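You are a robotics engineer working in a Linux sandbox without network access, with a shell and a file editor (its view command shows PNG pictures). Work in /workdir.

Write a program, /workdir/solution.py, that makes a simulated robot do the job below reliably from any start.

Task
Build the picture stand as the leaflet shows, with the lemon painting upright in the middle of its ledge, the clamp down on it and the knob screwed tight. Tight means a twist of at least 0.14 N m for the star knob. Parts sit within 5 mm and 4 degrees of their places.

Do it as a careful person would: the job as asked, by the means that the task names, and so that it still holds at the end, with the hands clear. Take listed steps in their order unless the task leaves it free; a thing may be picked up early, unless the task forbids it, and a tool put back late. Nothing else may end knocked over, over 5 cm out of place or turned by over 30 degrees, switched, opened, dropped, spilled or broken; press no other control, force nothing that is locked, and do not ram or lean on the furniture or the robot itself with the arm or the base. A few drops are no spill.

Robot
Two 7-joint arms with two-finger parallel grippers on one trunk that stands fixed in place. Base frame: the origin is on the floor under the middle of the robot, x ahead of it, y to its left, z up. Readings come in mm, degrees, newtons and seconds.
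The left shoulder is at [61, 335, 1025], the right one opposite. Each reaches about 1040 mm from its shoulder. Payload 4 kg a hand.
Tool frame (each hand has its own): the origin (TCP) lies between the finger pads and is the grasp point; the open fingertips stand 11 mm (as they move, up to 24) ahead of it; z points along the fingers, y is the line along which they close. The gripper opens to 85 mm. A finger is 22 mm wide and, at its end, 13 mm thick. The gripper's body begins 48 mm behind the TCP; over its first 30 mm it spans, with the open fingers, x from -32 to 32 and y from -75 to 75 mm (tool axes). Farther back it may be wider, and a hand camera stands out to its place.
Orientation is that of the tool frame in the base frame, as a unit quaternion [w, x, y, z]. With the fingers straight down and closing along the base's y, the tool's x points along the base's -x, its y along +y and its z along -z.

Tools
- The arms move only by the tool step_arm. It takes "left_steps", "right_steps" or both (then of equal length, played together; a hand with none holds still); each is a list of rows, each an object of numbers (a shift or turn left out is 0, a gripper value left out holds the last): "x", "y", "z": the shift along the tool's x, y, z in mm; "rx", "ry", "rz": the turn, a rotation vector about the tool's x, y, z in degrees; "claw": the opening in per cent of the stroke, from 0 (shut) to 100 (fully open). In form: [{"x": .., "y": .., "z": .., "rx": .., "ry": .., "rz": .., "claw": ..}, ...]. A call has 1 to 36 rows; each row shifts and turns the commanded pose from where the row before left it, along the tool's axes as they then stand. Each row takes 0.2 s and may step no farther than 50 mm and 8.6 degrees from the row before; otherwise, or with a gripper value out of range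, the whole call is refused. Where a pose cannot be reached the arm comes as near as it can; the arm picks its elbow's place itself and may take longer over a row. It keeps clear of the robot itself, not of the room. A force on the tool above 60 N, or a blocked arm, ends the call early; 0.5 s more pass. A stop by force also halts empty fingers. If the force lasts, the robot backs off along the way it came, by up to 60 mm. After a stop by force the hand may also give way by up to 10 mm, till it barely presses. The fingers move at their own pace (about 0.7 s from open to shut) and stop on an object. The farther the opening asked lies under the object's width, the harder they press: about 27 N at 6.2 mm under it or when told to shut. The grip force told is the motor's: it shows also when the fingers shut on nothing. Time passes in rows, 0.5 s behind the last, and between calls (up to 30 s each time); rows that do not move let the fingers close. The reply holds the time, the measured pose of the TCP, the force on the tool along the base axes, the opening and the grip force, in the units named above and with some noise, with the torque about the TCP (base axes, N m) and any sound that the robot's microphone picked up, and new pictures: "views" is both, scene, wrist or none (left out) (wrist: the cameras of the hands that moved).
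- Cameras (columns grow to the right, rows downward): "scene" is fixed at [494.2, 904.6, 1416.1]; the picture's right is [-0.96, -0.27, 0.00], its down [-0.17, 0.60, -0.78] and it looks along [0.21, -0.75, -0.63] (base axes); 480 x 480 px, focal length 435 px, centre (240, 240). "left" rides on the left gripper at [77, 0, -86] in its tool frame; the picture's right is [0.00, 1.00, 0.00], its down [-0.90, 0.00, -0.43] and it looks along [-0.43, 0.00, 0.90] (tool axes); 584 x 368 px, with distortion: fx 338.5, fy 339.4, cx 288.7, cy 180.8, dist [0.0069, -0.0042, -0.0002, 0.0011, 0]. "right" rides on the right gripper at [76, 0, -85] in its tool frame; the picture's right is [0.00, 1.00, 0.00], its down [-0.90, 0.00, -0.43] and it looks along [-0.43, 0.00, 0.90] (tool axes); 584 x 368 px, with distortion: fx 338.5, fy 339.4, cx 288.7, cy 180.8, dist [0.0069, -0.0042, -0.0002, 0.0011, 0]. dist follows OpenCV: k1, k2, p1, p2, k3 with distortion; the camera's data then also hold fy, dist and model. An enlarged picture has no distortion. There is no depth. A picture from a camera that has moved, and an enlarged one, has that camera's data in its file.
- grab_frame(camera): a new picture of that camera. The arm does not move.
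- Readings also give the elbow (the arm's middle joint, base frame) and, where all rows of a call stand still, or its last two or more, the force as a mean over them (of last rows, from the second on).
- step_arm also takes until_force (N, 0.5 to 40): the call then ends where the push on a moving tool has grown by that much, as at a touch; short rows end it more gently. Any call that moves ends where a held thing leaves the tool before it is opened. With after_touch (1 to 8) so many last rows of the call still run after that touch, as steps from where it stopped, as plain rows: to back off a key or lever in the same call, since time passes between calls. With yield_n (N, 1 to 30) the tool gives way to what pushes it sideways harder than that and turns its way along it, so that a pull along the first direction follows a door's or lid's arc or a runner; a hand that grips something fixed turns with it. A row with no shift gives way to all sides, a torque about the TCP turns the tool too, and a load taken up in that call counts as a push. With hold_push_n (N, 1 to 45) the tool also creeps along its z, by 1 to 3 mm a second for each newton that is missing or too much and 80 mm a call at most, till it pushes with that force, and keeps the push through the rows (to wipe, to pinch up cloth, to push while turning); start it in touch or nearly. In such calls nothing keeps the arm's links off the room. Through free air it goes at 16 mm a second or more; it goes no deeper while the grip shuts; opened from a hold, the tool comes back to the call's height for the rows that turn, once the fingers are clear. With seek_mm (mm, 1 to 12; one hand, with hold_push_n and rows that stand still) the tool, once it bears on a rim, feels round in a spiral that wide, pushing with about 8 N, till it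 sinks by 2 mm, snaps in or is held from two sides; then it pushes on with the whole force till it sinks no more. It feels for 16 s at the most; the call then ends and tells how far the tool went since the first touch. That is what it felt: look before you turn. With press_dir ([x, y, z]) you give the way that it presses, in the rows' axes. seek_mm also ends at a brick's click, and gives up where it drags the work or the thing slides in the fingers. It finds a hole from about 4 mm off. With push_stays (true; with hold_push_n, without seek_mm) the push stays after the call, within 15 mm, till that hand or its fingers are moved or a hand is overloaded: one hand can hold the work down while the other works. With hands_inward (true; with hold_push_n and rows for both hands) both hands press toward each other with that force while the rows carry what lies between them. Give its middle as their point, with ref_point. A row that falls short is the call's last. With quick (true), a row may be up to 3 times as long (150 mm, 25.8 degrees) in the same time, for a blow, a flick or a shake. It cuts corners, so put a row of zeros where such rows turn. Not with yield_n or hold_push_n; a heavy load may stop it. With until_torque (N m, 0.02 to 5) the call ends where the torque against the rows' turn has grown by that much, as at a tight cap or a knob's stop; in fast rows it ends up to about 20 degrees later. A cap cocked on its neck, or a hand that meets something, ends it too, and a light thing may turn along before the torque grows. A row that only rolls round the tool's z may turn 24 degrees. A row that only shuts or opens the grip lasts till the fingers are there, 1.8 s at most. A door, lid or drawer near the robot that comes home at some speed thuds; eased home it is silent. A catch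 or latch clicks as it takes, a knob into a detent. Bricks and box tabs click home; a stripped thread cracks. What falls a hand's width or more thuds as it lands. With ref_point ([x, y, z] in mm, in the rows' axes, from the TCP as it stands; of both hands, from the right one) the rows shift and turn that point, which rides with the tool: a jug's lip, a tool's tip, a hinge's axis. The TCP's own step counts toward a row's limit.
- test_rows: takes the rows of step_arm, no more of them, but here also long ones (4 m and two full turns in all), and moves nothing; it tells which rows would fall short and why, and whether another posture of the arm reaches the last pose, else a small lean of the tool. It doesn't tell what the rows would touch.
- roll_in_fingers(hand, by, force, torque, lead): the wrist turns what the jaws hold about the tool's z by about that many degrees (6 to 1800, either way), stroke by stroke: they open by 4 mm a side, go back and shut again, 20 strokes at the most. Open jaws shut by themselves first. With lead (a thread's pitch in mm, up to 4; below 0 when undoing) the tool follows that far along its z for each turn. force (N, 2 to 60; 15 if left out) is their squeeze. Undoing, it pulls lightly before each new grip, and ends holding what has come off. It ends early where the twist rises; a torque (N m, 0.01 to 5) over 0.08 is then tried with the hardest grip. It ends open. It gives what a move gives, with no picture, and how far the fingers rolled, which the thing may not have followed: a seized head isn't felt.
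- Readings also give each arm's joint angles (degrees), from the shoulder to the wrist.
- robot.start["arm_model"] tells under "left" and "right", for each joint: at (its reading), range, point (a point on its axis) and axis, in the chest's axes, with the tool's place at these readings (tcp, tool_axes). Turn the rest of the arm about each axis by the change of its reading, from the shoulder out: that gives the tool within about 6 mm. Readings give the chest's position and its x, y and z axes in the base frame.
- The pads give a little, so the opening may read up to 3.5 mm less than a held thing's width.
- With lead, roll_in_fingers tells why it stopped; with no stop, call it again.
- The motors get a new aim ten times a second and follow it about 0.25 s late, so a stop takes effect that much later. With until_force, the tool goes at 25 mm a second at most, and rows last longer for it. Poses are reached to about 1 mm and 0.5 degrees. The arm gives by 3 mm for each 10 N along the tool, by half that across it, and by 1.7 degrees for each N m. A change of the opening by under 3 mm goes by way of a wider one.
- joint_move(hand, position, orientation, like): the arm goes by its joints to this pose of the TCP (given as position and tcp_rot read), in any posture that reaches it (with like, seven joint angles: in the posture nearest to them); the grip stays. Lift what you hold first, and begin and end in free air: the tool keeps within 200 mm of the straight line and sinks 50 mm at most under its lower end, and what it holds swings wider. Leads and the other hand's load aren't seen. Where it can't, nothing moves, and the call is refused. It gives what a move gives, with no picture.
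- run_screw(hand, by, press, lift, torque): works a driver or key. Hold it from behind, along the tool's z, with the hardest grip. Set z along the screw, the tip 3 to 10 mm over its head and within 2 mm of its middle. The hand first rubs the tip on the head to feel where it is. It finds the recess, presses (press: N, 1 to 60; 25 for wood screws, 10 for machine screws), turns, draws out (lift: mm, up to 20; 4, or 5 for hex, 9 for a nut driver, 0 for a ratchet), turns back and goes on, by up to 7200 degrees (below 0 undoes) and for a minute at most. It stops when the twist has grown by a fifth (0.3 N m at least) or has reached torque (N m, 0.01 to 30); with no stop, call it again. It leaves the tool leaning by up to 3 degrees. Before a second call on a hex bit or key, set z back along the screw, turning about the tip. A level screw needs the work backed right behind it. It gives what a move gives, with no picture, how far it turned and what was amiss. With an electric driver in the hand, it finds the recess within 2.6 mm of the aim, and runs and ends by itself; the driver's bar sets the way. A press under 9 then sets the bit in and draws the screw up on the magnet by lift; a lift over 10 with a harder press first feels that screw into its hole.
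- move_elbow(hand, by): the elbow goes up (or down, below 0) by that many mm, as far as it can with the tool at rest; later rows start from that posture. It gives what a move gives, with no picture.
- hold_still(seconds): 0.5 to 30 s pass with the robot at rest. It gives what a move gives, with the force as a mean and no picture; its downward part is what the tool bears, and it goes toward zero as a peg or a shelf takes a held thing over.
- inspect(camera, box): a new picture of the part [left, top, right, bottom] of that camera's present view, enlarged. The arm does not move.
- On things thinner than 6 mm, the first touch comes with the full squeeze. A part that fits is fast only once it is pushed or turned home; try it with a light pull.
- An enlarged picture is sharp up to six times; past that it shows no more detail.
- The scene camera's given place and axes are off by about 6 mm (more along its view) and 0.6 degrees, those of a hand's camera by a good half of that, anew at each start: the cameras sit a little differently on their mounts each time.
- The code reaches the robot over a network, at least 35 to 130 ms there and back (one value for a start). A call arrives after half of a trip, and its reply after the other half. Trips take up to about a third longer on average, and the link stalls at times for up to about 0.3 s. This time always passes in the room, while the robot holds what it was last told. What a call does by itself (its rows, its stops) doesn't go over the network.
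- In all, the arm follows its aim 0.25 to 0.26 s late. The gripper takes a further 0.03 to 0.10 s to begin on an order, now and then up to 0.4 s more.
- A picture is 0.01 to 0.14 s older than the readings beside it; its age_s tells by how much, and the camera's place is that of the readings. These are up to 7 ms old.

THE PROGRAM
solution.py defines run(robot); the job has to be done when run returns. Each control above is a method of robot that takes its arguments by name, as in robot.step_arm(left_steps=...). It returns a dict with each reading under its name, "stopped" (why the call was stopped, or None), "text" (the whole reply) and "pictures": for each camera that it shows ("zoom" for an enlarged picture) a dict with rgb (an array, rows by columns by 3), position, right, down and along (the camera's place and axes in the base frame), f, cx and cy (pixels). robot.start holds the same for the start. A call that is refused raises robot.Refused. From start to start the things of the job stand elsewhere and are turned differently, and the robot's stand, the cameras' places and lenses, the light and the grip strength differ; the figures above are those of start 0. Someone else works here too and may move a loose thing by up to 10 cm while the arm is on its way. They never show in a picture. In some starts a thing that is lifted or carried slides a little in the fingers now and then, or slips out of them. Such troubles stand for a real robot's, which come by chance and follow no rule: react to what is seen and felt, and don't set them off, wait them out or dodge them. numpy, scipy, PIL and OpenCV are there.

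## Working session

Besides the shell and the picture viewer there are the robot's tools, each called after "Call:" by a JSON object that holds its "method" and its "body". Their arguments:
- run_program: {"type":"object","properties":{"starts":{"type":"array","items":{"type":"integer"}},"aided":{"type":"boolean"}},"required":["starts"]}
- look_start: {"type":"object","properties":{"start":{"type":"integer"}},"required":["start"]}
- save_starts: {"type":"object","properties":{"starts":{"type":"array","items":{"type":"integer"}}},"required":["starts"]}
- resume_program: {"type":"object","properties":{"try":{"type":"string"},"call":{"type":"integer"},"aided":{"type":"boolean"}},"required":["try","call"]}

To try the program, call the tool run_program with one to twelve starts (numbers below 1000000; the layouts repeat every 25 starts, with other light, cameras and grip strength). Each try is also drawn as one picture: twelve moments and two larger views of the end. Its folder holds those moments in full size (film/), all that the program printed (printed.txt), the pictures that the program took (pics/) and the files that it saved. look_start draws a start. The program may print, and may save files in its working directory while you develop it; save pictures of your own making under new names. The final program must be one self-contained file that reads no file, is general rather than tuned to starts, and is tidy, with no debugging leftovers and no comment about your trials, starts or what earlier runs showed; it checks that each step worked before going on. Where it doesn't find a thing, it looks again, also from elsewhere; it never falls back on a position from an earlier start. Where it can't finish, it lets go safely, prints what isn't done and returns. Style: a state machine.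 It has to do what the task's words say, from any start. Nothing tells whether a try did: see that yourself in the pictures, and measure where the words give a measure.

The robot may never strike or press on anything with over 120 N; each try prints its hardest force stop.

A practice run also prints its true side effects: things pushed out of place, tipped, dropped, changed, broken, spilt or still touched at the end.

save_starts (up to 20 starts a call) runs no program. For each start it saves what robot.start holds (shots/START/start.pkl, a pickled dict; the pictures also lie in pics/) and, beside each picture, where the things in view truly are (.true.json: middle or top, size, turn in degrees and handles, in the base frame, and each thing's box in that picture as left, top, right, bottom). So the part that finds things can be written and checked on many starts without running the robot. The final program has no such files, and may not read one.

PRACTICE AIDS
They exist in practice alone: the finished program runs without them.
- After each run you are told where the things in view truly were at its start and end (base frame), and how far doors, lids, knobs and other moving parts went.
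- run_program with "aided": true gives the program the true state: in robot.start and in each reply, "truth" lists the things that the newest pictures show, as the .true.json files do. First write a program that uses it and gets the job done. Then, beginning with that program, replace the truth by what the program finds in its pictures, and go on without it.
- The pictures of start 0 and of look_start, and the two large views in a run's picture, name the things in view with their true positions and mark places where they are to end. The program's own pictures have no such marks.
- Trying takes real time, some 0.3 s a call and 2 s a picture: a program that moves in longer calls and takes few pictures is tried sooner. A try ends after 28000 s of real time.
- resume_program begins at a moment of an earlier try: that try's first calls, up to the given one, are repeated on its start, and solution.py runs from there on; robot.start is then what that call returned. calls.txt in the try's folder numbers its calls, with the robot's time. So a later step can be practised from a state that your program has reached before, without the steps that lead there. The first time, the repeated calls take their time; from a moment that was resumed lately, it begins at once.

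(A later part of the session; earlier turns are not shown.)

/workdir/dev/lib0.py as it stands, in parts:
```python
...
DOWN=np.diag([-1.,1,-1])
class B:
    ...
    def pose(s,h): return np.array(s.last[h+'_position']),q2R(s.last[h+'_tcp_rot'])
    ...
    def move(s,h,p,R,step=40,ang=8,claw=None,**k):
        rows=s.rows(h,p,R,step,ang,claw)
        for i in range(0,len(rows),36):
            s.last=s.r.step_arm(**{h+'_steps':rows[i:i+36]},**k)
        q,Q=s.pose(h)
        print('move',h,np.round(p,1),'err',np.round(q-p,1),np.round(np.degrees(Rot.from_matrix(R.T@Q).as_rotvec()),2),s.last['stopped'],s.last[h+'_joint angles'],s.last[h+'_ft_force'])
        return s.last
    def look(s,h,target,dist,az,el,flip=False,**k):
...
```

Call:
{"method": "run_program", "body": {"starts": [0]}}

```text
start 0: the program ran to its end; ended at 3 s after 7 calls; force stops 0; side effects: none; picture: runs/003_start0/film.png
truly, at the start (base frame, mm): stand base middle [713.0, 56.0, 766.0], turned -11.0 degrees; long mast middle [672.0, 232.0, 747.0], turned -92.0 degrees; side post middle [661.0, 292.0, 748.0], turned -95.0 degrees; side post middle [606.0, 347.0, 748.0], turned -92.0 degrees; canvas ledge middle [595.0, -270.0, 758.0], turned -88.0 degrees; top rail middle [642.0, 502.0, 749.0], turned -27.0 degrees; lemon painting middle [870.0, -208.0, 826.0], turned -115.0 degrees; canvas clamp middle [712.0, -145.0, 769.0], turned 10.0 degrees; star knob middle [601.0, -101.0, 761.0], turned 94.0 degrees; knob block middle [695.0, -295.0, 749.0], turned -90.0 degrees
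truly, at the end (base frame, mm): stand base middle [713.0, 56.0, 766.0], turned -11.0 degrees; long mast middle [672.0, 232.0, 747.0], turned -92.0 degrees; side post middle [661.0, 292.0, 748.0], turned -95.0 degrees; side post middle [606.0, 347.0, 748.0], turned -92.0 degrees; canvas ledge middle [595.0, -270.0, 758.0], turned -88.0 degrees; top rail middle [642.0, 502.0, 749.0], turned -27.0 degrees; lemon painting middle [870.0, -208.0, 826.0], turned -115.0 degrees; canvas clamp middle [712.0, -145.0, 769.0], turned 10.0 degrees; star knob middle [601.0, -101.0, 761.0], turned 94.0 degrees; leaflet middle [1046.0, 285.0, 873.0], turned -89.0 degrees; knob block middle [695.0, -295.0, 749.0], turned -90.0 degrees
left_joint angles: [-6.3, 39.1, -23.8, 52.3, 21.2, 62.4, 166.4]
left_elbow: [321.6, 363.4, 1353.9]
right_position: [429.0, -165.3, 1073.9]
right_tcp_rot: [0.0, 0.0, 1.0, 0.0]
right_ft_force: [0.5, -0.5, -0.1]
right_ft_torque: [0.0, 0.05, -0.02]
right_finger_gap: 85.0
right_gripper_force: 0.0
right_joint angles: [-8.6, 17.9, -44.6, 85.4, 12.6, 81.8, 143.5]
right_elbow: [183.7, -356.3, 1428.8]
left joints allow a turn about the tool's z of: [10.0, -360.0]
chest position: [0.2, -0.1, 1024.8]
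chest axes: [[1.0, 0.0, 0.0], [0.0, 1.0, 0.0001], [0.0, -0.0001, 1.0]]
taken {'position': array([ 668.5,  290.6, 1126.6]), 'right': array([ 0.0051,  1.    , -0.0022]), 'down': array([ 0.5767, -0.0012,  0.8169]), 'along': array([ 0.8169, -0.0054, -0.5767]), 'f': 338.5, 'cx': 288.7, 'cy': 180.8, 'fy': 339.4, 'dist': array([ 0.0069, -0.0042, -0.0002,  0.0011,  0.    ]), 'model': 'radial', 'age_s': 0.052}
2.20 times; it has an f, cx and cy of its own {'position': array([ 668.4,  290.7, 1126.2]), 'right': array([ 0.0048,  1.    , -0.0019]), 'down': array([ 0.5767, -0.0013,  0.817 ]), 'along': array([ 0.817 , -0.0049, -0.5767]), 'f': 743.7, 'cx': 453.9, 'cy': 308.1, 'age_s': 0.056, 'rgb': (372, 584, 3)}
2.20 times; it has an f, cx and cy of its own {'position': array([ 668.3,  290.7, 1126.1]), 'right': array([ 0.0046,  1.    , -0.0018]), 'down': array([ 0.5762, -0.0012,  0.8173]), 'along': array([ 0.8173, -0.0047, -0.5762]), 'f': 743.7, 'cx': 124.9, 'cy': 308.1, 'age_s': 0.036, 'rgb': (372, 584, 3)}
2.20 times; it has an f, cx and cy of its own {'position': array([ 668.2,  290.6, 1126.3]), 'right': array([ 0.0045,  1.    , -0.0017]), 'down': array([ 0.5756, -0.0013,  0.8177]), 'along': array([ 0.8177, -0.0046, -0.5756]), 'f': 743.7, 'cx': 453.9, 'cy': 23.6, 'age_s': 0.04, 'rgb': (372, 584, 3)}
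2.20 times; it has an f, cx and cy of its own {'position': array([ 668.2,  290.6, 1126.4]), 'right': array([ 0.0044,  1.    , -0.0016]), 'down': array([ 0.5752, -0.0013,  0.818 ]), 'along': array([ 0.818 , -0.0045, -0.5752]), 'f': 743.7, 'cx': 124.9, 'cy': 23.6, 'age_s': 0.043, 'rgb': (372, 584, 3)}
{'stopped': None, 'text': 'left hand would fall short: row 2 (row 2: joint 4, 7 at its end (1 is at the shoulder); short by 350.0 mm and 0.0 degrees; no clear posture reaches the last pose from here)', 'left hand would fall short': 'row 2 (row 2: joint 4, 7 at its end (1 is at the shoulder); short by 350.0 mm and 0.0 degrees; no clear posture reaches the last pose from here)', 'pictures': {}}
```

```bash
cd /workdir; head -3 runs/003_start0/printed.txt; cat runs/003_start0/calls.txt | cut -c1-200; python3 - <<'E'
from PIL import Image
import glob
fs=sorted(glob.glob('runs/003_start0/pics/*zoom.png'))
M=Image.new('RGB',(584*2,372*2))
for k,f in enumerate(fs): M.paste(Image.open(f),((k%2)*584,(k//2)*372))
M.rotate(180).resize((1752,1116),Image.LANCZOS).save('/tmp/m.png')
E
```

```text
move left [ 777.1  290.  1089.7] err [ 0.9 -0.3  0.2] [0.28 0.32 0.16] None [-6.3, 39.1, -23.8, 52.3, 21.2, 62.4, 166.4] [-0.4, 0.1, -0.1]
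t: 2.6
left_position: [778.0, 289.7, 1089.9]
1 2.6 s step_arm
2 2.7 s grab_frame
3 2.7 s inspect
4 2.8 s inspect
5 2.9 s inspect
6 3.0 s inspect
7 3.0 s test_rows
```

View /tmp/m.png

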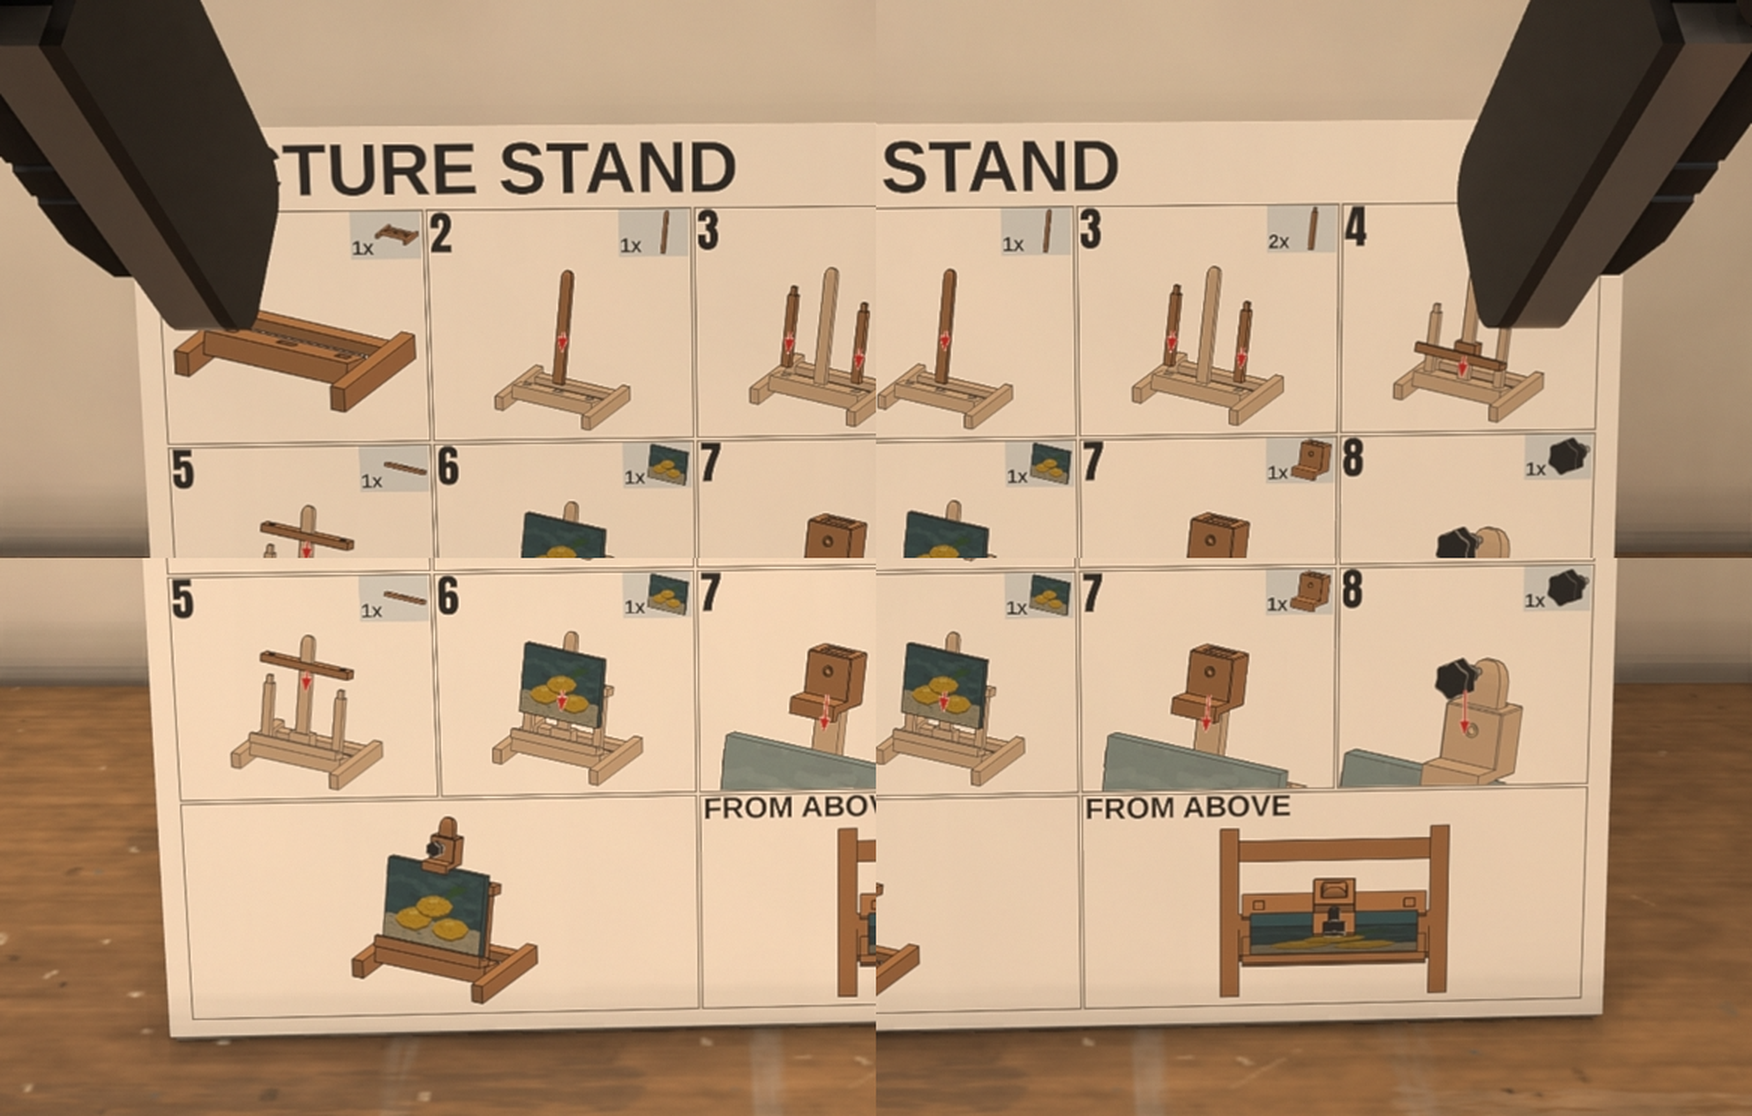

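```bash
cd /workdir; cat dev/lib0.py > solution.py; cat >> solution.py <<'E'
def proj(pic,P):
    d=np.array(P,float)-pic['position']
    z=d@pic['along']
    return np.array([pic['cx']+pic['f']*(d@pic['right'])/z, pic['cy']+pic['f']*(d@pic['down'])/z]),z
def run(robot):
    b=B(robot); log=[]
    intr={h:robot.start['pictures'][h] for h in ['left','right']}
    def shot(h,name,target,dist,az,el,rad):
        b.look(h,target,dist,az,el)
        b.last=robot.hold_still(seconds=0.8)
        p,R=b.pose(h)
        cam=dict(intr[h]); cam.update(position=p+R@np.array([77,0,-86.]),right=R[:,1],along=R@np.array([-0.4305,0,0.9026]),down=R@np.array([-0.9026,0,-0.4305]))
        c,z=proj(cam,target); r=rad*cam['f']/z
        box=[max(0,c[0]-r*1.587),max(0,c[1]-r),min(584,c[0]+r*1.587),min(368,c[1]+r)]
        z=robot.inspect(camera=h,box=[float(x) for x in box])['pictures']['zoom']
        f=robot.grab_frame(camera=h)['pictures'][h]
        log.append(dict(name=name,h=h,zoom=z,full=f,p=p,R=R,q=b.last[h+'_joint angles']))
    for az,el in [(0,65),(60,45),(90,35),(90,80),(130,50)]:
        shot('right','clamp',[712,-145,770],230,az,el,50)
    for az,el in [(30,20)]:
        shot('right','knob',[601,-101,765],260,az,el+15,30)
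    shot('right','knob',[601,-101,765],220,30,85,30)
    for az,el in [(0,60),(20,90),(90,40),(90,85),(140,50)]:
        shot('right','ledge',[595,-270,765],280,az,el,80)
    shot('right','painting',[870,-208,826],380,-10,40,130)
    shot('right','painting',[870,-208,826],380,60,50,130)
    for az,el in [(80,50),(80,78),(30,55),(110,60)]:
        shot('right','base',[713,56,766],360,az,el,130)
    b.move('right',[430,-300,1080],DOWN)
    for az,el in [(0,60),(20,90),(90,80)]:
        shot('left','sticks',[660,290,750],350,az,el,160)
        shot('left','rail',[642,502,750],300,az,el,110)
    pickle.dump(dict(log=log,start=robot.start),open('log.pkl','wb'))
E
```

```text
(no output)
```

Call:
{"method": "run_program", "body": {"starts": [0]}}

```text
start 0: the program ran to its end; ended at 83 s after 97 calls; force stops 0; side effects: none; picture: runs/004_start0/film.png
truly, at the start (base frame, mm): stand base middle [713.0, 56.0, 766.0], turned -11.0 degrees; long mast middle [672.0, 232.0, 747.0], turned -92.0 degrees; side post middle [661.0, 292.0, 748.0], turned -95.0 degrees; side post middle [606.0, 347.0, 748.0], turned -92.0 degrees; canvas ledge middle [595.0, -270.0, 758.0], turned -88.0 degrees; top rail middle [642.0, 502.0, 749.0], turned -27.0 degrees; lemon painting middle [870.0, -208.0, 826.0], turned -115.0 degrees; canvas clamp middle [712.0, -145.0, 769.0], turned 10.0 degrees; star knob middle [601.0, -101.0, 761.0], turned 94.0 degrees; knob block middle [695.0, -295.0, 749.0], turned -90.0 degrees
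truly, at the end (base frame, mm): stand base middle [713.0, 56.0, 766.0], turned -11.0 degrees; long mast middle [672.0, 232.0, 747.0], turned -92.0 degrees; side post middle [661.0, 292.0, 748.0], turned -95.0 degrees; side post middle [606.0, 347.0, 748.0], turned -92.0 degrees; canvas ledge middle [595.0, -270.0, 758.0], turned -88.0 degrees; top rail middle [642.0, 502.0, 749.0], turned -27.0 degrees; lemon painting middle [870.0, -208.0, 826.0], turned -115.0 degrees; canvas clamp middle [712.0, -145.0, 769.0], turned 10.0 degrees; star knob middle [601.0, -101.0, 761.0], turned 94.0 degrees; peg block middle [820.0, 785.0, 748.0], turned -90.0 degrees; knob block middle [695.0, -295.0, 749.0], turned -90.0 degrees
err [-6.6  0.4  0.4] [-0.38 -2.67  1.5 ] None [-1.2, 67.5, -55.9, 29.8, 48.3, 117.1, 174.8] [-0.1, -0.5, 0.0]
move right [ 595.  -378.8  898.7] err [16.2 90.6 27. ] [ 1.09 30.6  55.24] None [-17.3, 75.7, -99.5, 53.7, 77.1, 117.2, 175.4] [-0.2, -0.6, 0.3]
move right [ 595.  -252.4  936.4] err [ 15.2 -34.4 -10.9] [-19.81 -10.79  50.36] None [-17.2, 75.6, -99.3, 54.0, 76.9, 117.2, 175.5] [-0.2, 0.7, 0.6]
move right [ 659.3 -323.9  915.5] err [-50.1  37.4   9.3] [ -0.82  13.55 103.51] None [-17.7, 75.7, -99.5, 55.2, 76.9, 116.7, 175.3] [-0.3, -0.3, -0.8]
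move right [ 687.5 -175.8 1023.9] err [-0.2  0.5 -0.9] [ 0.21 -0.22 -0.29] None [-12.6, 59.0, -89.0, 69.8, 83.4, 90.5, 112.8] [-0.7, 0.2, -0.1]
move right [ 795.9 -336.3 1053.1] err [-48.4  70.3 -14.7] [10.34 -3.91 29.88] None [-17.4, 70.1, -111.4, 47.6, 92.1, 100.2, 175.4] [-0.2, -0.6, -0.7]
move right [689.5 -77.3 977.8] err [  57.6 -187.4   60.1] [16.3  -3.43 49.13] None [-17.6, 69.6, -109.9, 47.9, 90.6, 99.3, 175.0] [0.7, -0.5, -0.2]
move right [ 709.5   36.3 1016.5] err [  36.4 -299.3   20.1] [  3.69 -29.28  51.87] None [-17.4, 69.6, -109.8, 47.8, 90.4, 99.5, 175.3] [0.1, -0.3, -0.9]
move right [612.2  -2.2 988.8] err [-1.   1.3 -1.3] [0.3  0.07 0.31] None [7.1, 68.9, -99.6, 54.9, 83.2, 102.0, 145.3] [0.5, -0.8, -0.3]
move right [746.  -34.7 998.1] err [-100.6   23.4   -8.8] [ 7.19 -2.98 59.06] None [10.1, 73.8, -112.0, 43.6, 95.9, 108.6, 175.2] [-0.3, 1.0, 1.3]
move right [ 430 -300 1080] err [11.  22.1 -3.9] [-0.57 -1.15 -4.01] stopped in row 10 (right hand): the arm was blocked; the commanded pose is now the measured one [-42.1, 47.1, -105.5, 89.1, 46.8, 100.9, 126.2] [0.9, 0.9, 0.5]
move left [568.5 290.  973.4] err [ 0.8 -1.5 -0.6] [0.24 0.26 0.33] None [-10.3, 30.0, -24.0, 83.1, 13.6, 65.4, 164.6] [0.3, 1.4, 1.3]
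move left [575.5 502.  930.1] err [-1.4  0.1  3.7] [ 0.22 -0.43 -0.12] None [-45.8, 42.6, -48.7, 80.2, 32.7, 66.8, 174.4] [0.8, 0.1, 0.5]
move left [690.5 301.1 989.2] err [-32.8  56.  -20. ] [-1.01 -8.4   5.1 ] None [-8.5, 65.3, -32.8, 16.4, 24.1, 116.8, 162.9] [0.2, 0.1, -0.1]
move left [672.5 513.1 939.2] err [ -15.2 -145.6   28.4] [-0.86 -7.9   5.11] None [-6.7, 64.8, -9.3, 14.9, 3.9, 117.4, 168.0] [-0.7, 0.2, -0.3]
move left [660.  280.4 991.2] err [ 1.2 -1.1 -1. ] [ 0.36 -0.06 -0.28] None [-2.9, 43.4, 0.6, 54.3, -15.9, 83.1, 95.0] [-0.9, -0.1, -0.1]
move left [642.  501.1 942. ] err [0.6 0.9 1.6] [ 0.02 -0.06 -0.16] None [-23.7, 50.7, -0.2, 48.4, -13.9, 87.4, 114.7] [-0.1, -0.5, 1.4]
```

```bash
cd /workdir; cat runs/004_start0/printed.txt | cut -c1-200; ls runs/004_start0
```

```text
move right [ 691.  -145.   891.8] err [-0.4 -1.8 -0.4] [0.   0.07 0.  ] None [5.8, 60.1, -33.7, 43.0, 28.8, 83.2, 151.8] [0.4, -0.3, 0.9]
move right [ 681.3 -198.1  877.3] err [ 4.4 13.   4.9] [ 1.85  4.11 13.56] None [-19.5, 82.9, -105.5, 68.8, 87.8, 91.7, 175.6] [-0.8, -0.5, -0.6]
move right [ 712. -224.  865.] err [-26.6  39.1  17.1] [14.61 12.91 41.14] None [-19.5, 82.8, -105.4, 68.8, 87.7, 91.7, 175.6] [0.4, 0.3, 0.4]
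move right [ 712.  -133.7  893.1] err [-26.6 -51.2 -11. ] [ -2.26 -29.88  44.03] None [-19.5, 82.8, -105.4, 68.8, 87.7, 91.7, 175.6] [-0.5, 0.7, -0.2]
move right [ 745.3 -184.7  882.2] err [-59.9  -0.2  -0.1] [19.59 -2.04 81.19] None [-19.5, 82.8, -105.4, 68.8, 87.7, 91.7, 175.6] [0.5, 0.5, 0.8]
move right [ 511.3 -152.8  877.2] err [-1.9 -1.3 -2. ] [-0.09 -0.28 -0.09] None [-31.7, 64.3, -90.1, 123.4, 96.6, 63.0, 110.8] [-0.9, -0.4, -0.2]
move right [620.8 -89.6 876.6] err [-3.1 -0.5 -0.4] [ 0.28 -0.26  0.14] None [18.5, 77.5, -71.1, 15.6, 67.5, 117.3, 176.1] [0.3, 0.1, -0.4]
move right [ 538.5 -270.   927.8] err [ 4.8 -1.2  1.1] [ 0.34  0.6  -0.13] None [-33.0, 60.1, -89.1, 91.3, 63.7, 86.8, 122.2] [0.8, 0.9, 0.5]
move right [ 625.5 -258.9  934.2] err [-6.6  0.4  0.4] [-0.38 -2.67  1.5 ] None [-1.2, 67.5, -55.9, 29.8, 48.3, 117.1, 174.8] [-0.1, -0.5, 0.0]
move right [ 595.  -378.8  898.7] err [16.2 90.6 27. ] [ 1.09 30.6  55.24] None [-17.3, 75.7, -99.5, 53.7, 77.1, 117.2, 175.4] [-0.2, -0.6, 0.3]
move right [ 595.  -252.4  936.4] err [ 15.2 -34.4 -10.9] [-19.81 -10.79  50.36] None [-17.2, 75.6, -99.3, 54.0, 76.9, 117.2, 175.5] [-0.2, 0.7, 0.6]
move right [ 659.3 -323.9  915.5] err [-50.1  37.4   9.3] [ -0.82  13.55 103.51] None [-17.7, 75.7, -99.5, 55.2, 76.9, 116.7, 175.3] [-0.3, -0.3, -0.8]
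move right [ 687.5 -175.8 1023.9] err [-0.2  0.5 -0.9] [ 0.21 -0.22 -0.29] None [-12.6, 59.0, -89.0, 69.8, 83.4, 90.5, 112.8] [-0.7, 0.2, -0.1]
move right [ 795.9 -336.3 1053.1] err [-48.4  70.3 -14.7] [10.34 -3.91 29.88] None [-17.4, 70.1, -111.4, 47.6, 92.1, 100.2, 175.4] [-0.2, -0.6, -0.7]
move right [689.5 -77.3 977.8] err [  57.6 -187.4   60.1] [16.3  -3.43 49.13] None [-17.6, 69.6, -109.9, 47.9, 90.6, 99.3, 175.0] [0.7, -0.5, -0.2]
move right [ 709.5   36.3 1016.5] err [  36.4 -299.3   20.1] [  3.69 -29.28  51.87] None [-17.4, 69.6, -109.8, 47.8, 90.4, 99.5, 175.3] [0.1, -0.3, -0.9]
move right [612.2  -2.2 988.8] err [-1.   1.3 -1.3] [0.3  0.07 0.31] None [7.1, 68.9, -99.6, 54.9, 83.2, 102.0, 145.3] [0.5, -0.8, -0.3]
move right [746.  -34.7 998.1] err [-100.6   23.4   -8.8] [ 7.19 -2.98 59.06] None [10.1, 73.8, -112.0, 43.6, 95.9, 108.6, 175.2] [-0.3, 1.0, 1.3]
move right [ 430 -300 1080] err [11.  22.1 -3.9] [-0.57 -1.15 -4.01] stopped in row 10 (right hand): the arm was blocked; the commanded pose is now the measured one [-42.1, 47.1, -105.5, 89.1, 46.8, 1
move left [568.5 290.  973.4] err [ 0.8 -1.5 -0.6] [0.24 0.26 0.33] None [-10.3, 30.0, -24.0, 83.1, 13.6, 65.4, 164.6] [0.3, 1.4, 1.3]
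move left [575.5 502.  930.1] err [-1.4  0.1  3.7] [ 0.22 -0.43 -0.12] None [-45.8, 42.6, -48.7, 80.2, 32.7, 66.8, 174.4] [0.8, 0.1, 0.5]
move left [690.5 301.1 989.2] err [-32.8  56.  -20. ] [-1.01 -8.4   5.1 ] None [-8.5, 65.3, -32.8, 16.4, 24.1, 116.8, 162.9] [0.2, 0.1, -0.1]
move left [672.5 513.1 939.2] err [ -15.2 -145.6   28.4] [-0.86 -7.9   5.11] None [-6.7, 64.8, -9.3, 14.9, 3.9, 117.4, 168.0] [-0.7, 0.2, -0.3]
move left [660.  280.4 991.2] err [ 1.2 -1.1 -1. ] [ 0.36 -0.06 -0.28] None [-2.9, 43.4, 0.6, 54.3, -15.9, 83.1, 95.0] [-0.9, -0.1, -0.1]
move left [642.  501.1 942. ] err [0.6 0.9 1.6] [ 0.02 -0.06 -0.16] None [-23.7, 50.7, -0.2, 48.4, -13.9, 87.4, 114.7] [-0.1, -0.5, 1.4]
calls.txt
film
film.png
log.pkl
pics
printed.txt
solution.py
```

```bash
cd /workdir; python3 - <<'E'
import pickle
from PIL import Image, ImageDraw
L=pickle.load(open('runs/004_start0/log.pkl','rb'))['log']
def m(idx,out,cols=3):
    M=Image.new('RGB',(584*cols,372*((len(idx)+cols-1)//cols)))
    for k,i in enumerate(idx):
        im=Image.fromarray(L[i]['zoom']['rgb']).rotate(180); ImageDraw.Draw(im).text((3,3),f"{i} {L[i]['name']}",fill=(255,255,0))
        M.paste(im,((k%cols)*584,(k//cols)*372))
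    M.save(out)
m(list(range(12)),'/tmp/m.png'); m(list(range(12,24)),'/tmp/m2.png')
E
```

```text
(no output)
```

View /tmp/m.png

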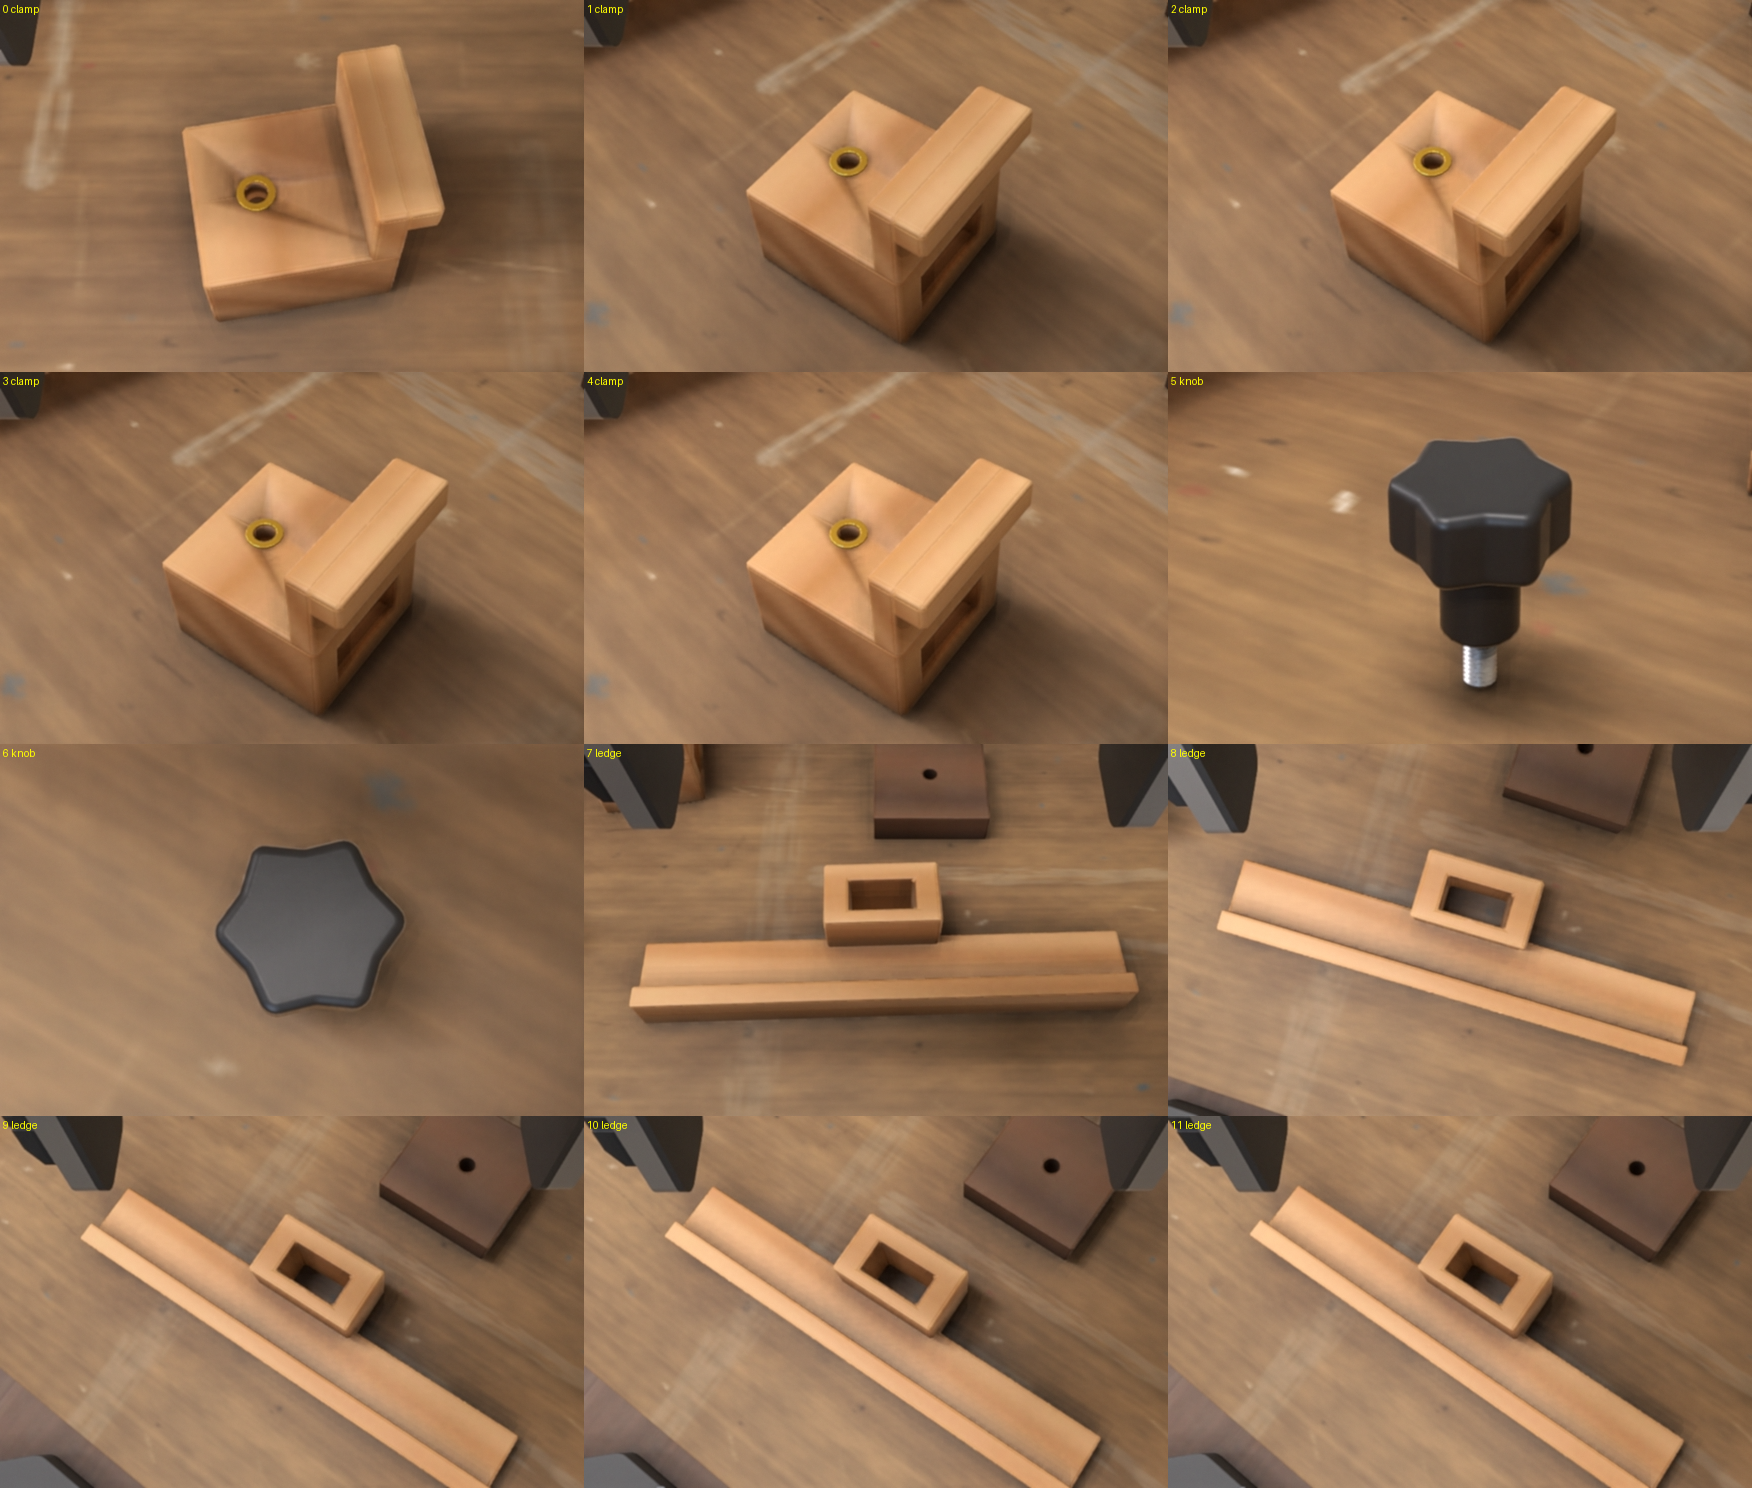

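View /tmp/m2.png

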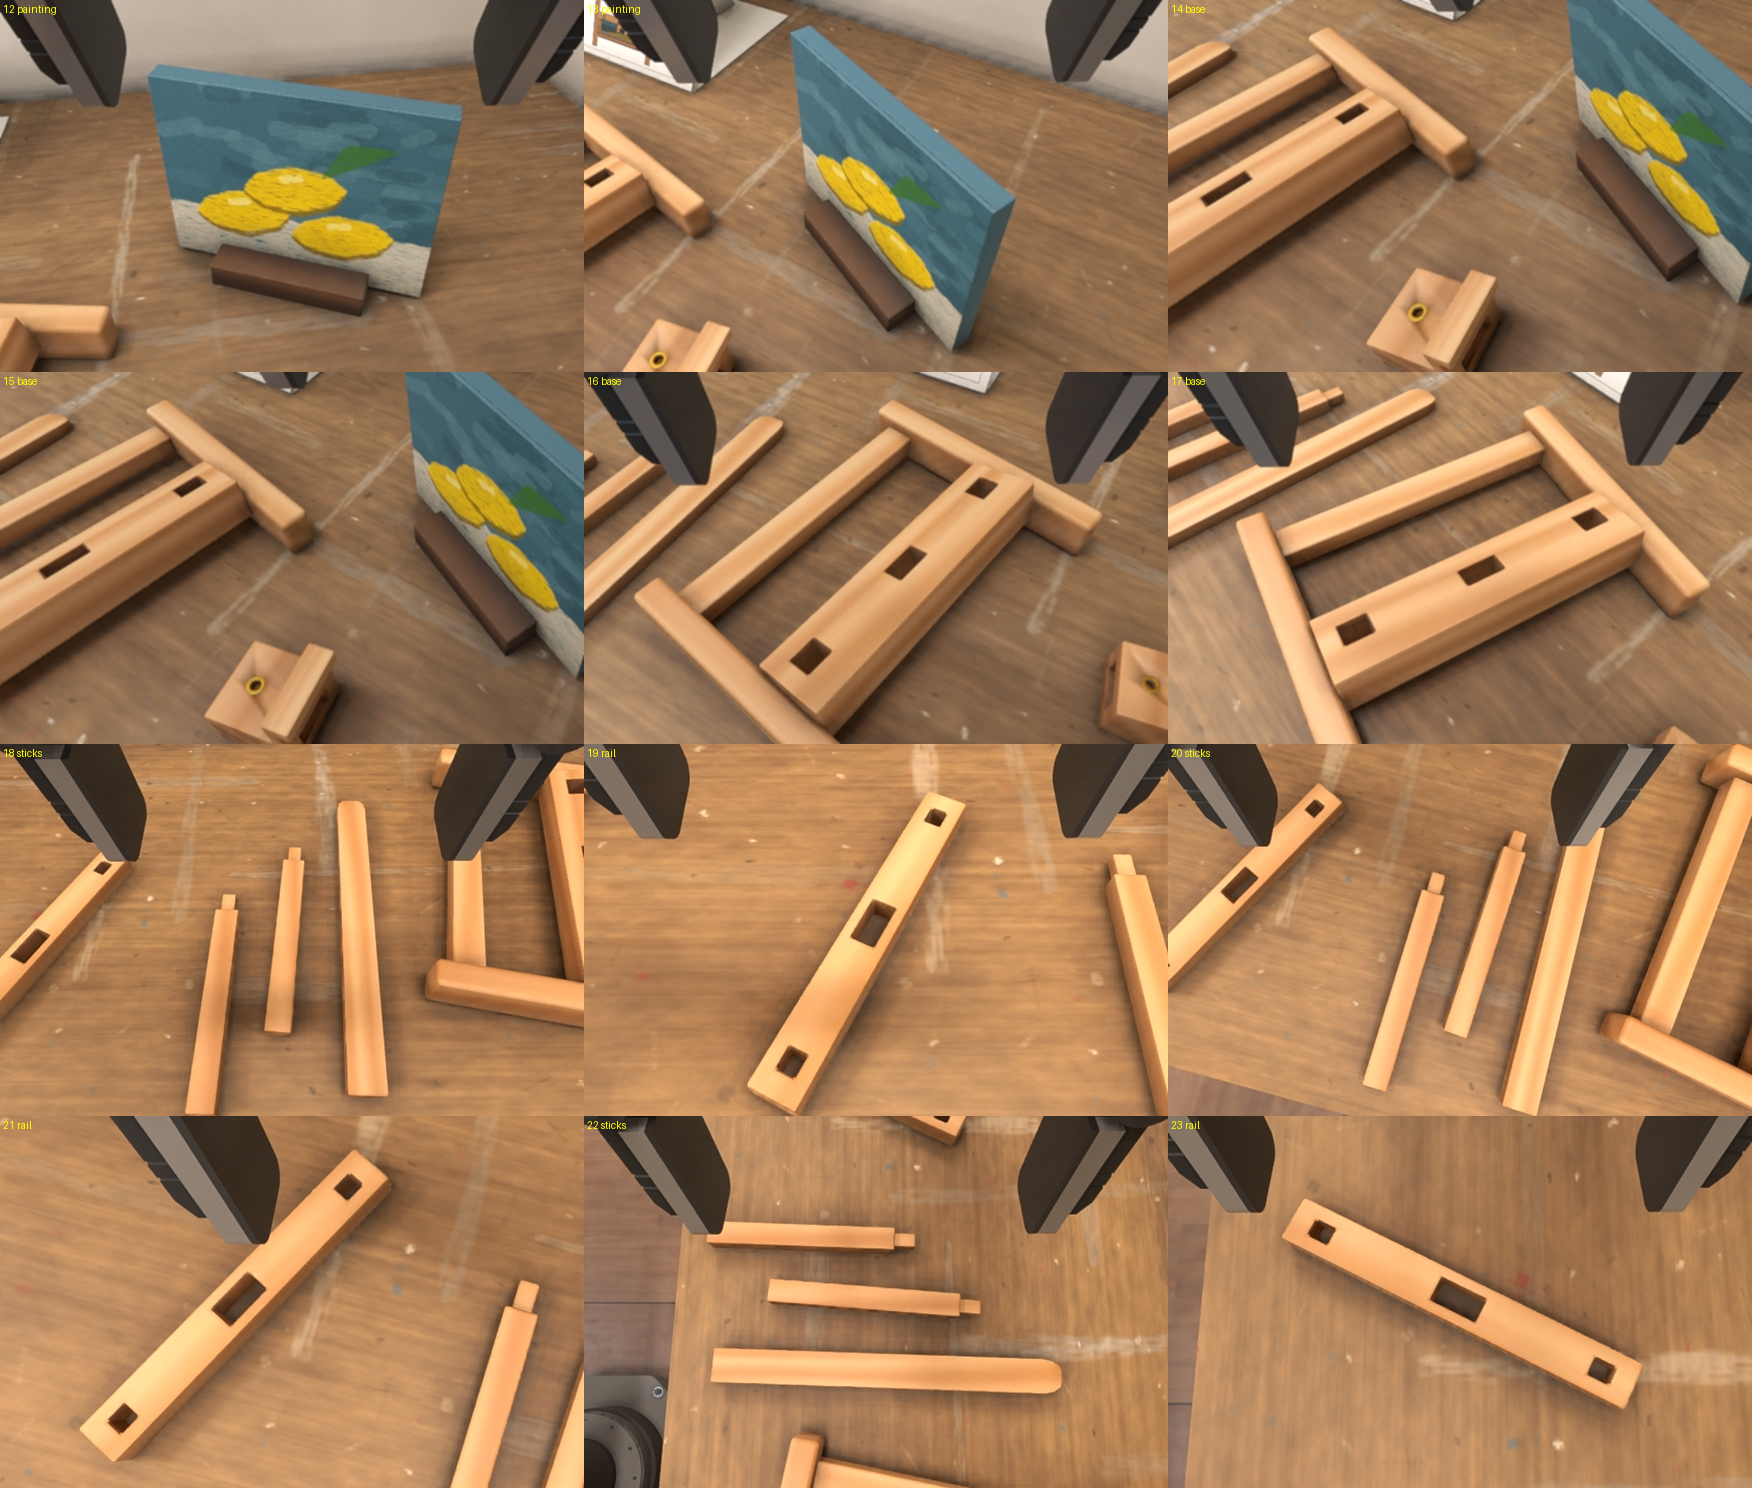

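```bash
cd /workdir; python3 - <<'E'
import pickle,numpy as np
np.set_printoptions(precision=3,suppress=True,linewidth=150)
from scipy.spatial.transform import Rotation as Rot
D=pickle.load(open('runs/004_start0/log.pkl','rb'))
def fk(m,q):
    R=np.eye(3);t=np.zeros(3);P=[];A=[]
    for i in range(7):
        a=np.array(m['axis'][i]);a/=np.linalg.norm(a);p=np.array(m['point'][i])
        P.append(R@p+t);A.append(R@a)
        Ri=Rot.from_rotvec(a*np.radians(q[i]-m['at'][i])).as_matrix()
        t=t+R@(p-Ri@p);R=R@Ri
    return R@np.array(m['tcp'])+t,R@np.array(m['tool_axes']).T,np.array(P),np.array(A)
for s in [0,3]:
  st=pickle.load(open(f'shots/{s}/start.pkl','rb'))
  for h in ['left','right']:
    p,R,P,A=fk(st['arm_model'][h],np.zeros(7));print(h,p,R.ravel());print(np.c_[P,A])
for l in D['log'][::2]:
    p,R,P,A=fk(D['start']['arm_model'][l['h']],l['q'])
    print(l['h'],p+[0,0,1024.8]-l['p'],np.degrees(Rot.from_matrix(R.T@l['R']).as_rotvec()), l['R'].T@(l['full']['position']-l['p']), l['R'].T@l['full']['along'],l['R'].T@l['full']['right'])
for s in range(12):
  st=pickle.load(open(f'shots/{s}/start.pkl','rb'))
  print([(round(p['f'],1),p['cx'],p['cy'],p.get('fy'),p.get('dist')) for c,p in st['pictures'].items()])
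E
```

```text
left [  60.134  328.651 1044.714] [-1.  0.  0. -0. -1. -0.  0. -0.  1.]
[[  60.     330.    -128.4      0.       0.      -1.   ]
 [  59.963  335.334    0.      -0.       1.       0.   ]
 [  60.004  341.792  210.362    0.      -0.       1.   ]
 [  59.994  335.396  420.759   -0.       1.      -0.   ]
 [  59.97   328.968  629.261    0.       0.       1.   ]
 [  60.063  328.802  735.214   -0.       1.       0.   ]
 [  60.113  328.656  902.614    0.      -0.       1.   ]]
right [  60.06  -328.713 1044.601] [-1.  0.  0. -0. -1.  0.  0.  0.  1.]
[[  60.    -330.    -128.4      0.       0.       1.   ]
 [  59.997 -335.36     0.       0.       1.       0.   ]
 [  59.977 -341.73   210.354    0.       0.      -1.   ]
 [  60.023 -335.407  420.76     0.       1.      -0.   ]
 [  60.033 -329.039  629.173   -0.      -0.      -1.   ]
 [  60.007 -328.8    735.101   -0.       1.      -0.   ]
 [  60.073 -328.671  902.601   -0.      -0.      -1.   ]]
left [  60.203  328.594 1044.507] [-1.  0.  0. -0. -1. -0.  0. -0.  1.]
[[  60.     330.    -128.4      0.       0.      -1.   ]
 [  60.011  335.408   -0.       0.       1.       0.   ]
 [  59.991  341.744  210.384    0.       0.       1.   ]
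 [  60.077  335.353  420.729   -0.       1.      -0.   ]
 [  60.082  329.017  629.187    0.       0.       1.   ]
 [  60.121  328.832  735.007   -0.       1.      -0.   ]
 [  60.102  328.626  902.407    0.      -0.       1.   ]]
right [  59.985 -328.799 1044.703] [-1.  0. -0. -0. -1. -0. -0. -0.  1.]
[[  60.    -330.    -128.4      0.       0.       1.   ]
 [  60.024 -335.334    0.       0.       1.       0.   ]
 [  60.037 -341.767  210.412    0.       0.      -1.   ]
 [  59.979 -335.457  420.8     -0.       1.      -0.   ]
 [  59.99  -328.992  629.256    0.       0.      -1.   ]
 [  59.968 -328.841  735.202   -0.       1.       0.   ]
 [  59.987 -328.72   902.702    0.       0.      -1.   ]]
right [ 0.419 -0.317  0.22 ] [ 0.078 -0.031 -0.065] [ 75.206   0.831 -84.152] [-0.43   0.     0.903] [-0.001  1.    -0.001]
right [0.161 0.131 0.5  ] [-0.043  0.046  0.038] [ 75.105  -0.177 -83.741] [-0.43  -0.001  0.903] [0.    1.    0.001]
right [0.161 0.131 0.5  ] [-0.043  0.046  0.038] [ 75.105  -0.177 -83.741] [-0.43  -0.001  0.903] [0.    1.    0.001]
right [0.027 0.325 0.41 ] [-0.094  0.018  0.076] [ 74.871   0.346 -84.639] [-0.43  -0.001  0.903] [0.    1.    0.001]
right [-0.27   0.122 -0.146] [ 0.046  0.04  -0.037] [ 75.004   0.471 -84.328] [-0.432 -0.     0.902] [-0.001  1.    -0.   ]
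right [-0.184 -0.116  0.341] [-0.033 -0.08  -0.011] [ 74.914   0.04  -84.379] [-0.429 -0.001  0.903] [-0.     1.     0.001]
right [-0.205  0.248 -0.105] [-0.006 -0.039  0.011] [ 75.917   0.966 -83.494] [-0.43  -0.001  0.903] [0.    1.    0.001]
right [0.092 0.316 0.61 ] [-0.002  0.017 -0.019] [ 75.106   0.235 -83.705] [-0.43  -0.001  0.903] [0.    1.    0.001]
right [ 0.478 -0.067  0.516] [ 0.029  0.129 -0.038] [ 75.283   0.116 -83.786] [-0.432  0.     0.902] [-0.  1. -0.]
left [ 0.319 -0.195  0.473] [0.086 0.007 0.103] [ 77.08    0.188 -85.639] [-0.431  0.001  0.902] [ 0.001  1.    -0.   ]
left [ 0.048 -0.77  -0.11 ] [-0.077  0.059 -0.073] [ 76.854   1.015 -85.033] [-0.432 -0.002  0.902] [-0.001  1.     0.002]
left [ 0.021 -0.06  -0.003] [ 0.088 -0.017 -0.067] [ 75.889   0.144 -85.487] [-0.429 -0.     0.903] [-0.001  1.    -0.   ]
[(435.3, 240.0, 240.0, None, None), (338.5, 288.7, 180.8, 339.4, array([ 0.007, -0.004, -0.   ,  0.001,  0.   ])), (338.5, 288.7, 180.8, 339.4, array([ 0.007, -0.004, -0.   ,  0.001,  0.   ]))]
[(431.0, 240.0, 240.0, None, None), (338.5, 288.7, 180.8, 339.4, array([ 0.007, -0.004, -0.   ,  0.001,  0.   ])), (338.5, 288.7, 180.8, 339.4, array([ 0.007, -0.004, -0.   ,  0.001,  0.   ]))]
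[(604.3, 240.0, 240.0, None, None), (338.5, 288.7, 180.8, 339.4, array([ 0.007, -0.004, -0.   ,  0.001,  0.   ])), (338.5, 288.7, 180.8, 339.4, array([ 0.007, -0.004, -0.   ,  0.001,  0.   ]))]
[(393.9, 240.0, 240.0, None, None), (338.5, 288.7, 180.8, 339.4, array([ 0.007, -0.004, -0.   ,  0.001,  0.   ])), (338.5, 288.7, 180.8, 339.4, array([ 0.007, -0.004, -0.   ,  0.001,  0.   ]))]
[(419.9, 240.0, 240.0, None, None), (338.5, 288.7, 180.8, 339.4, array([ 0.007, -0.004, -0.   ,  0.001,  0.   ])), (338.5, 288.7, 180.8, 339.4, array([ 0.007, -0.004, -0.   ,  0.001,  0.   ]))]
[(659.4, 240.0, 240.0, None, None), (338.5, 288.7, 180.8, 339.4, array([ 0.007, -0.004, -0.   ,  0.001,  0.   ])), (338.5, 288.7, 180.8, 339.4, array([ 0.007, -0.004, -0.   ,  0.001,  0.   ]))]
[(659.4, 240.0, 240.0, None, None), (338.5, 288.7, 180.8, 339.4, array([ 0.007, -0.004, -0.   ,  0.001,  0.   ])), (338.5, 288.7, 180.8, 339.4, array([ 0.007, -0.004, -0.   ,  0.001,  0.   ]))]
[(451.1, 240.0, 240.0, None, None), (338.5, 288.7, 180.8, 339.4, array([ 0.007, -0.004, -0.   ,  0.001,  0.   ])), (338.5, 288.7, 180.8, 339.4, array([ 0.007, -0.004, -0.   ,  0.001,  0.   ]))]
[(435.7, 240.0, 240.0, None, None), (338.5, 288.7, 180.8, 339.4, array([ 0.007, -0.004, -0.   ,  0.001,  0.   ])), (338.5, 288.7, 180.8, 339.4, array([ 0.007, -0.004, -0.   ,  0.001,  0.   ]))]
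[(428.8, 240.0, 240.0, None, None), (338.5, 288.7, 180.8, 339.4, array([ 0.007, -0.004, -0.   ,  0.001,  0.   ])), (338.5, 288.7, 180.8, 339.4, array([ 0.007, -0.004, -0.   ,  0.001,  0.   ]))]
[(406.0, 240.0, 240.0, None, None), (338.5, 288.7, 180.8, 339.4, array([ 0.007, -0.004, -0.   ,  0.001,  0.   ])), (338.5, 288.7, 180.8, 339.4, array([ 0.007, -0.004, -0.   ,  0.001,  0.   ]))]
[(659.4, 240.0, 240.0, None, None), (338.5, 288.7, 180.8, 339.4, array([ 0.007, -0.004, -0.   ,  0.001,  0.   ])), (338.5, 288.7, 180.8, 339.4, array([ 0.007, -0.004, -0.   ,  0.001,  0.   ]))]
```

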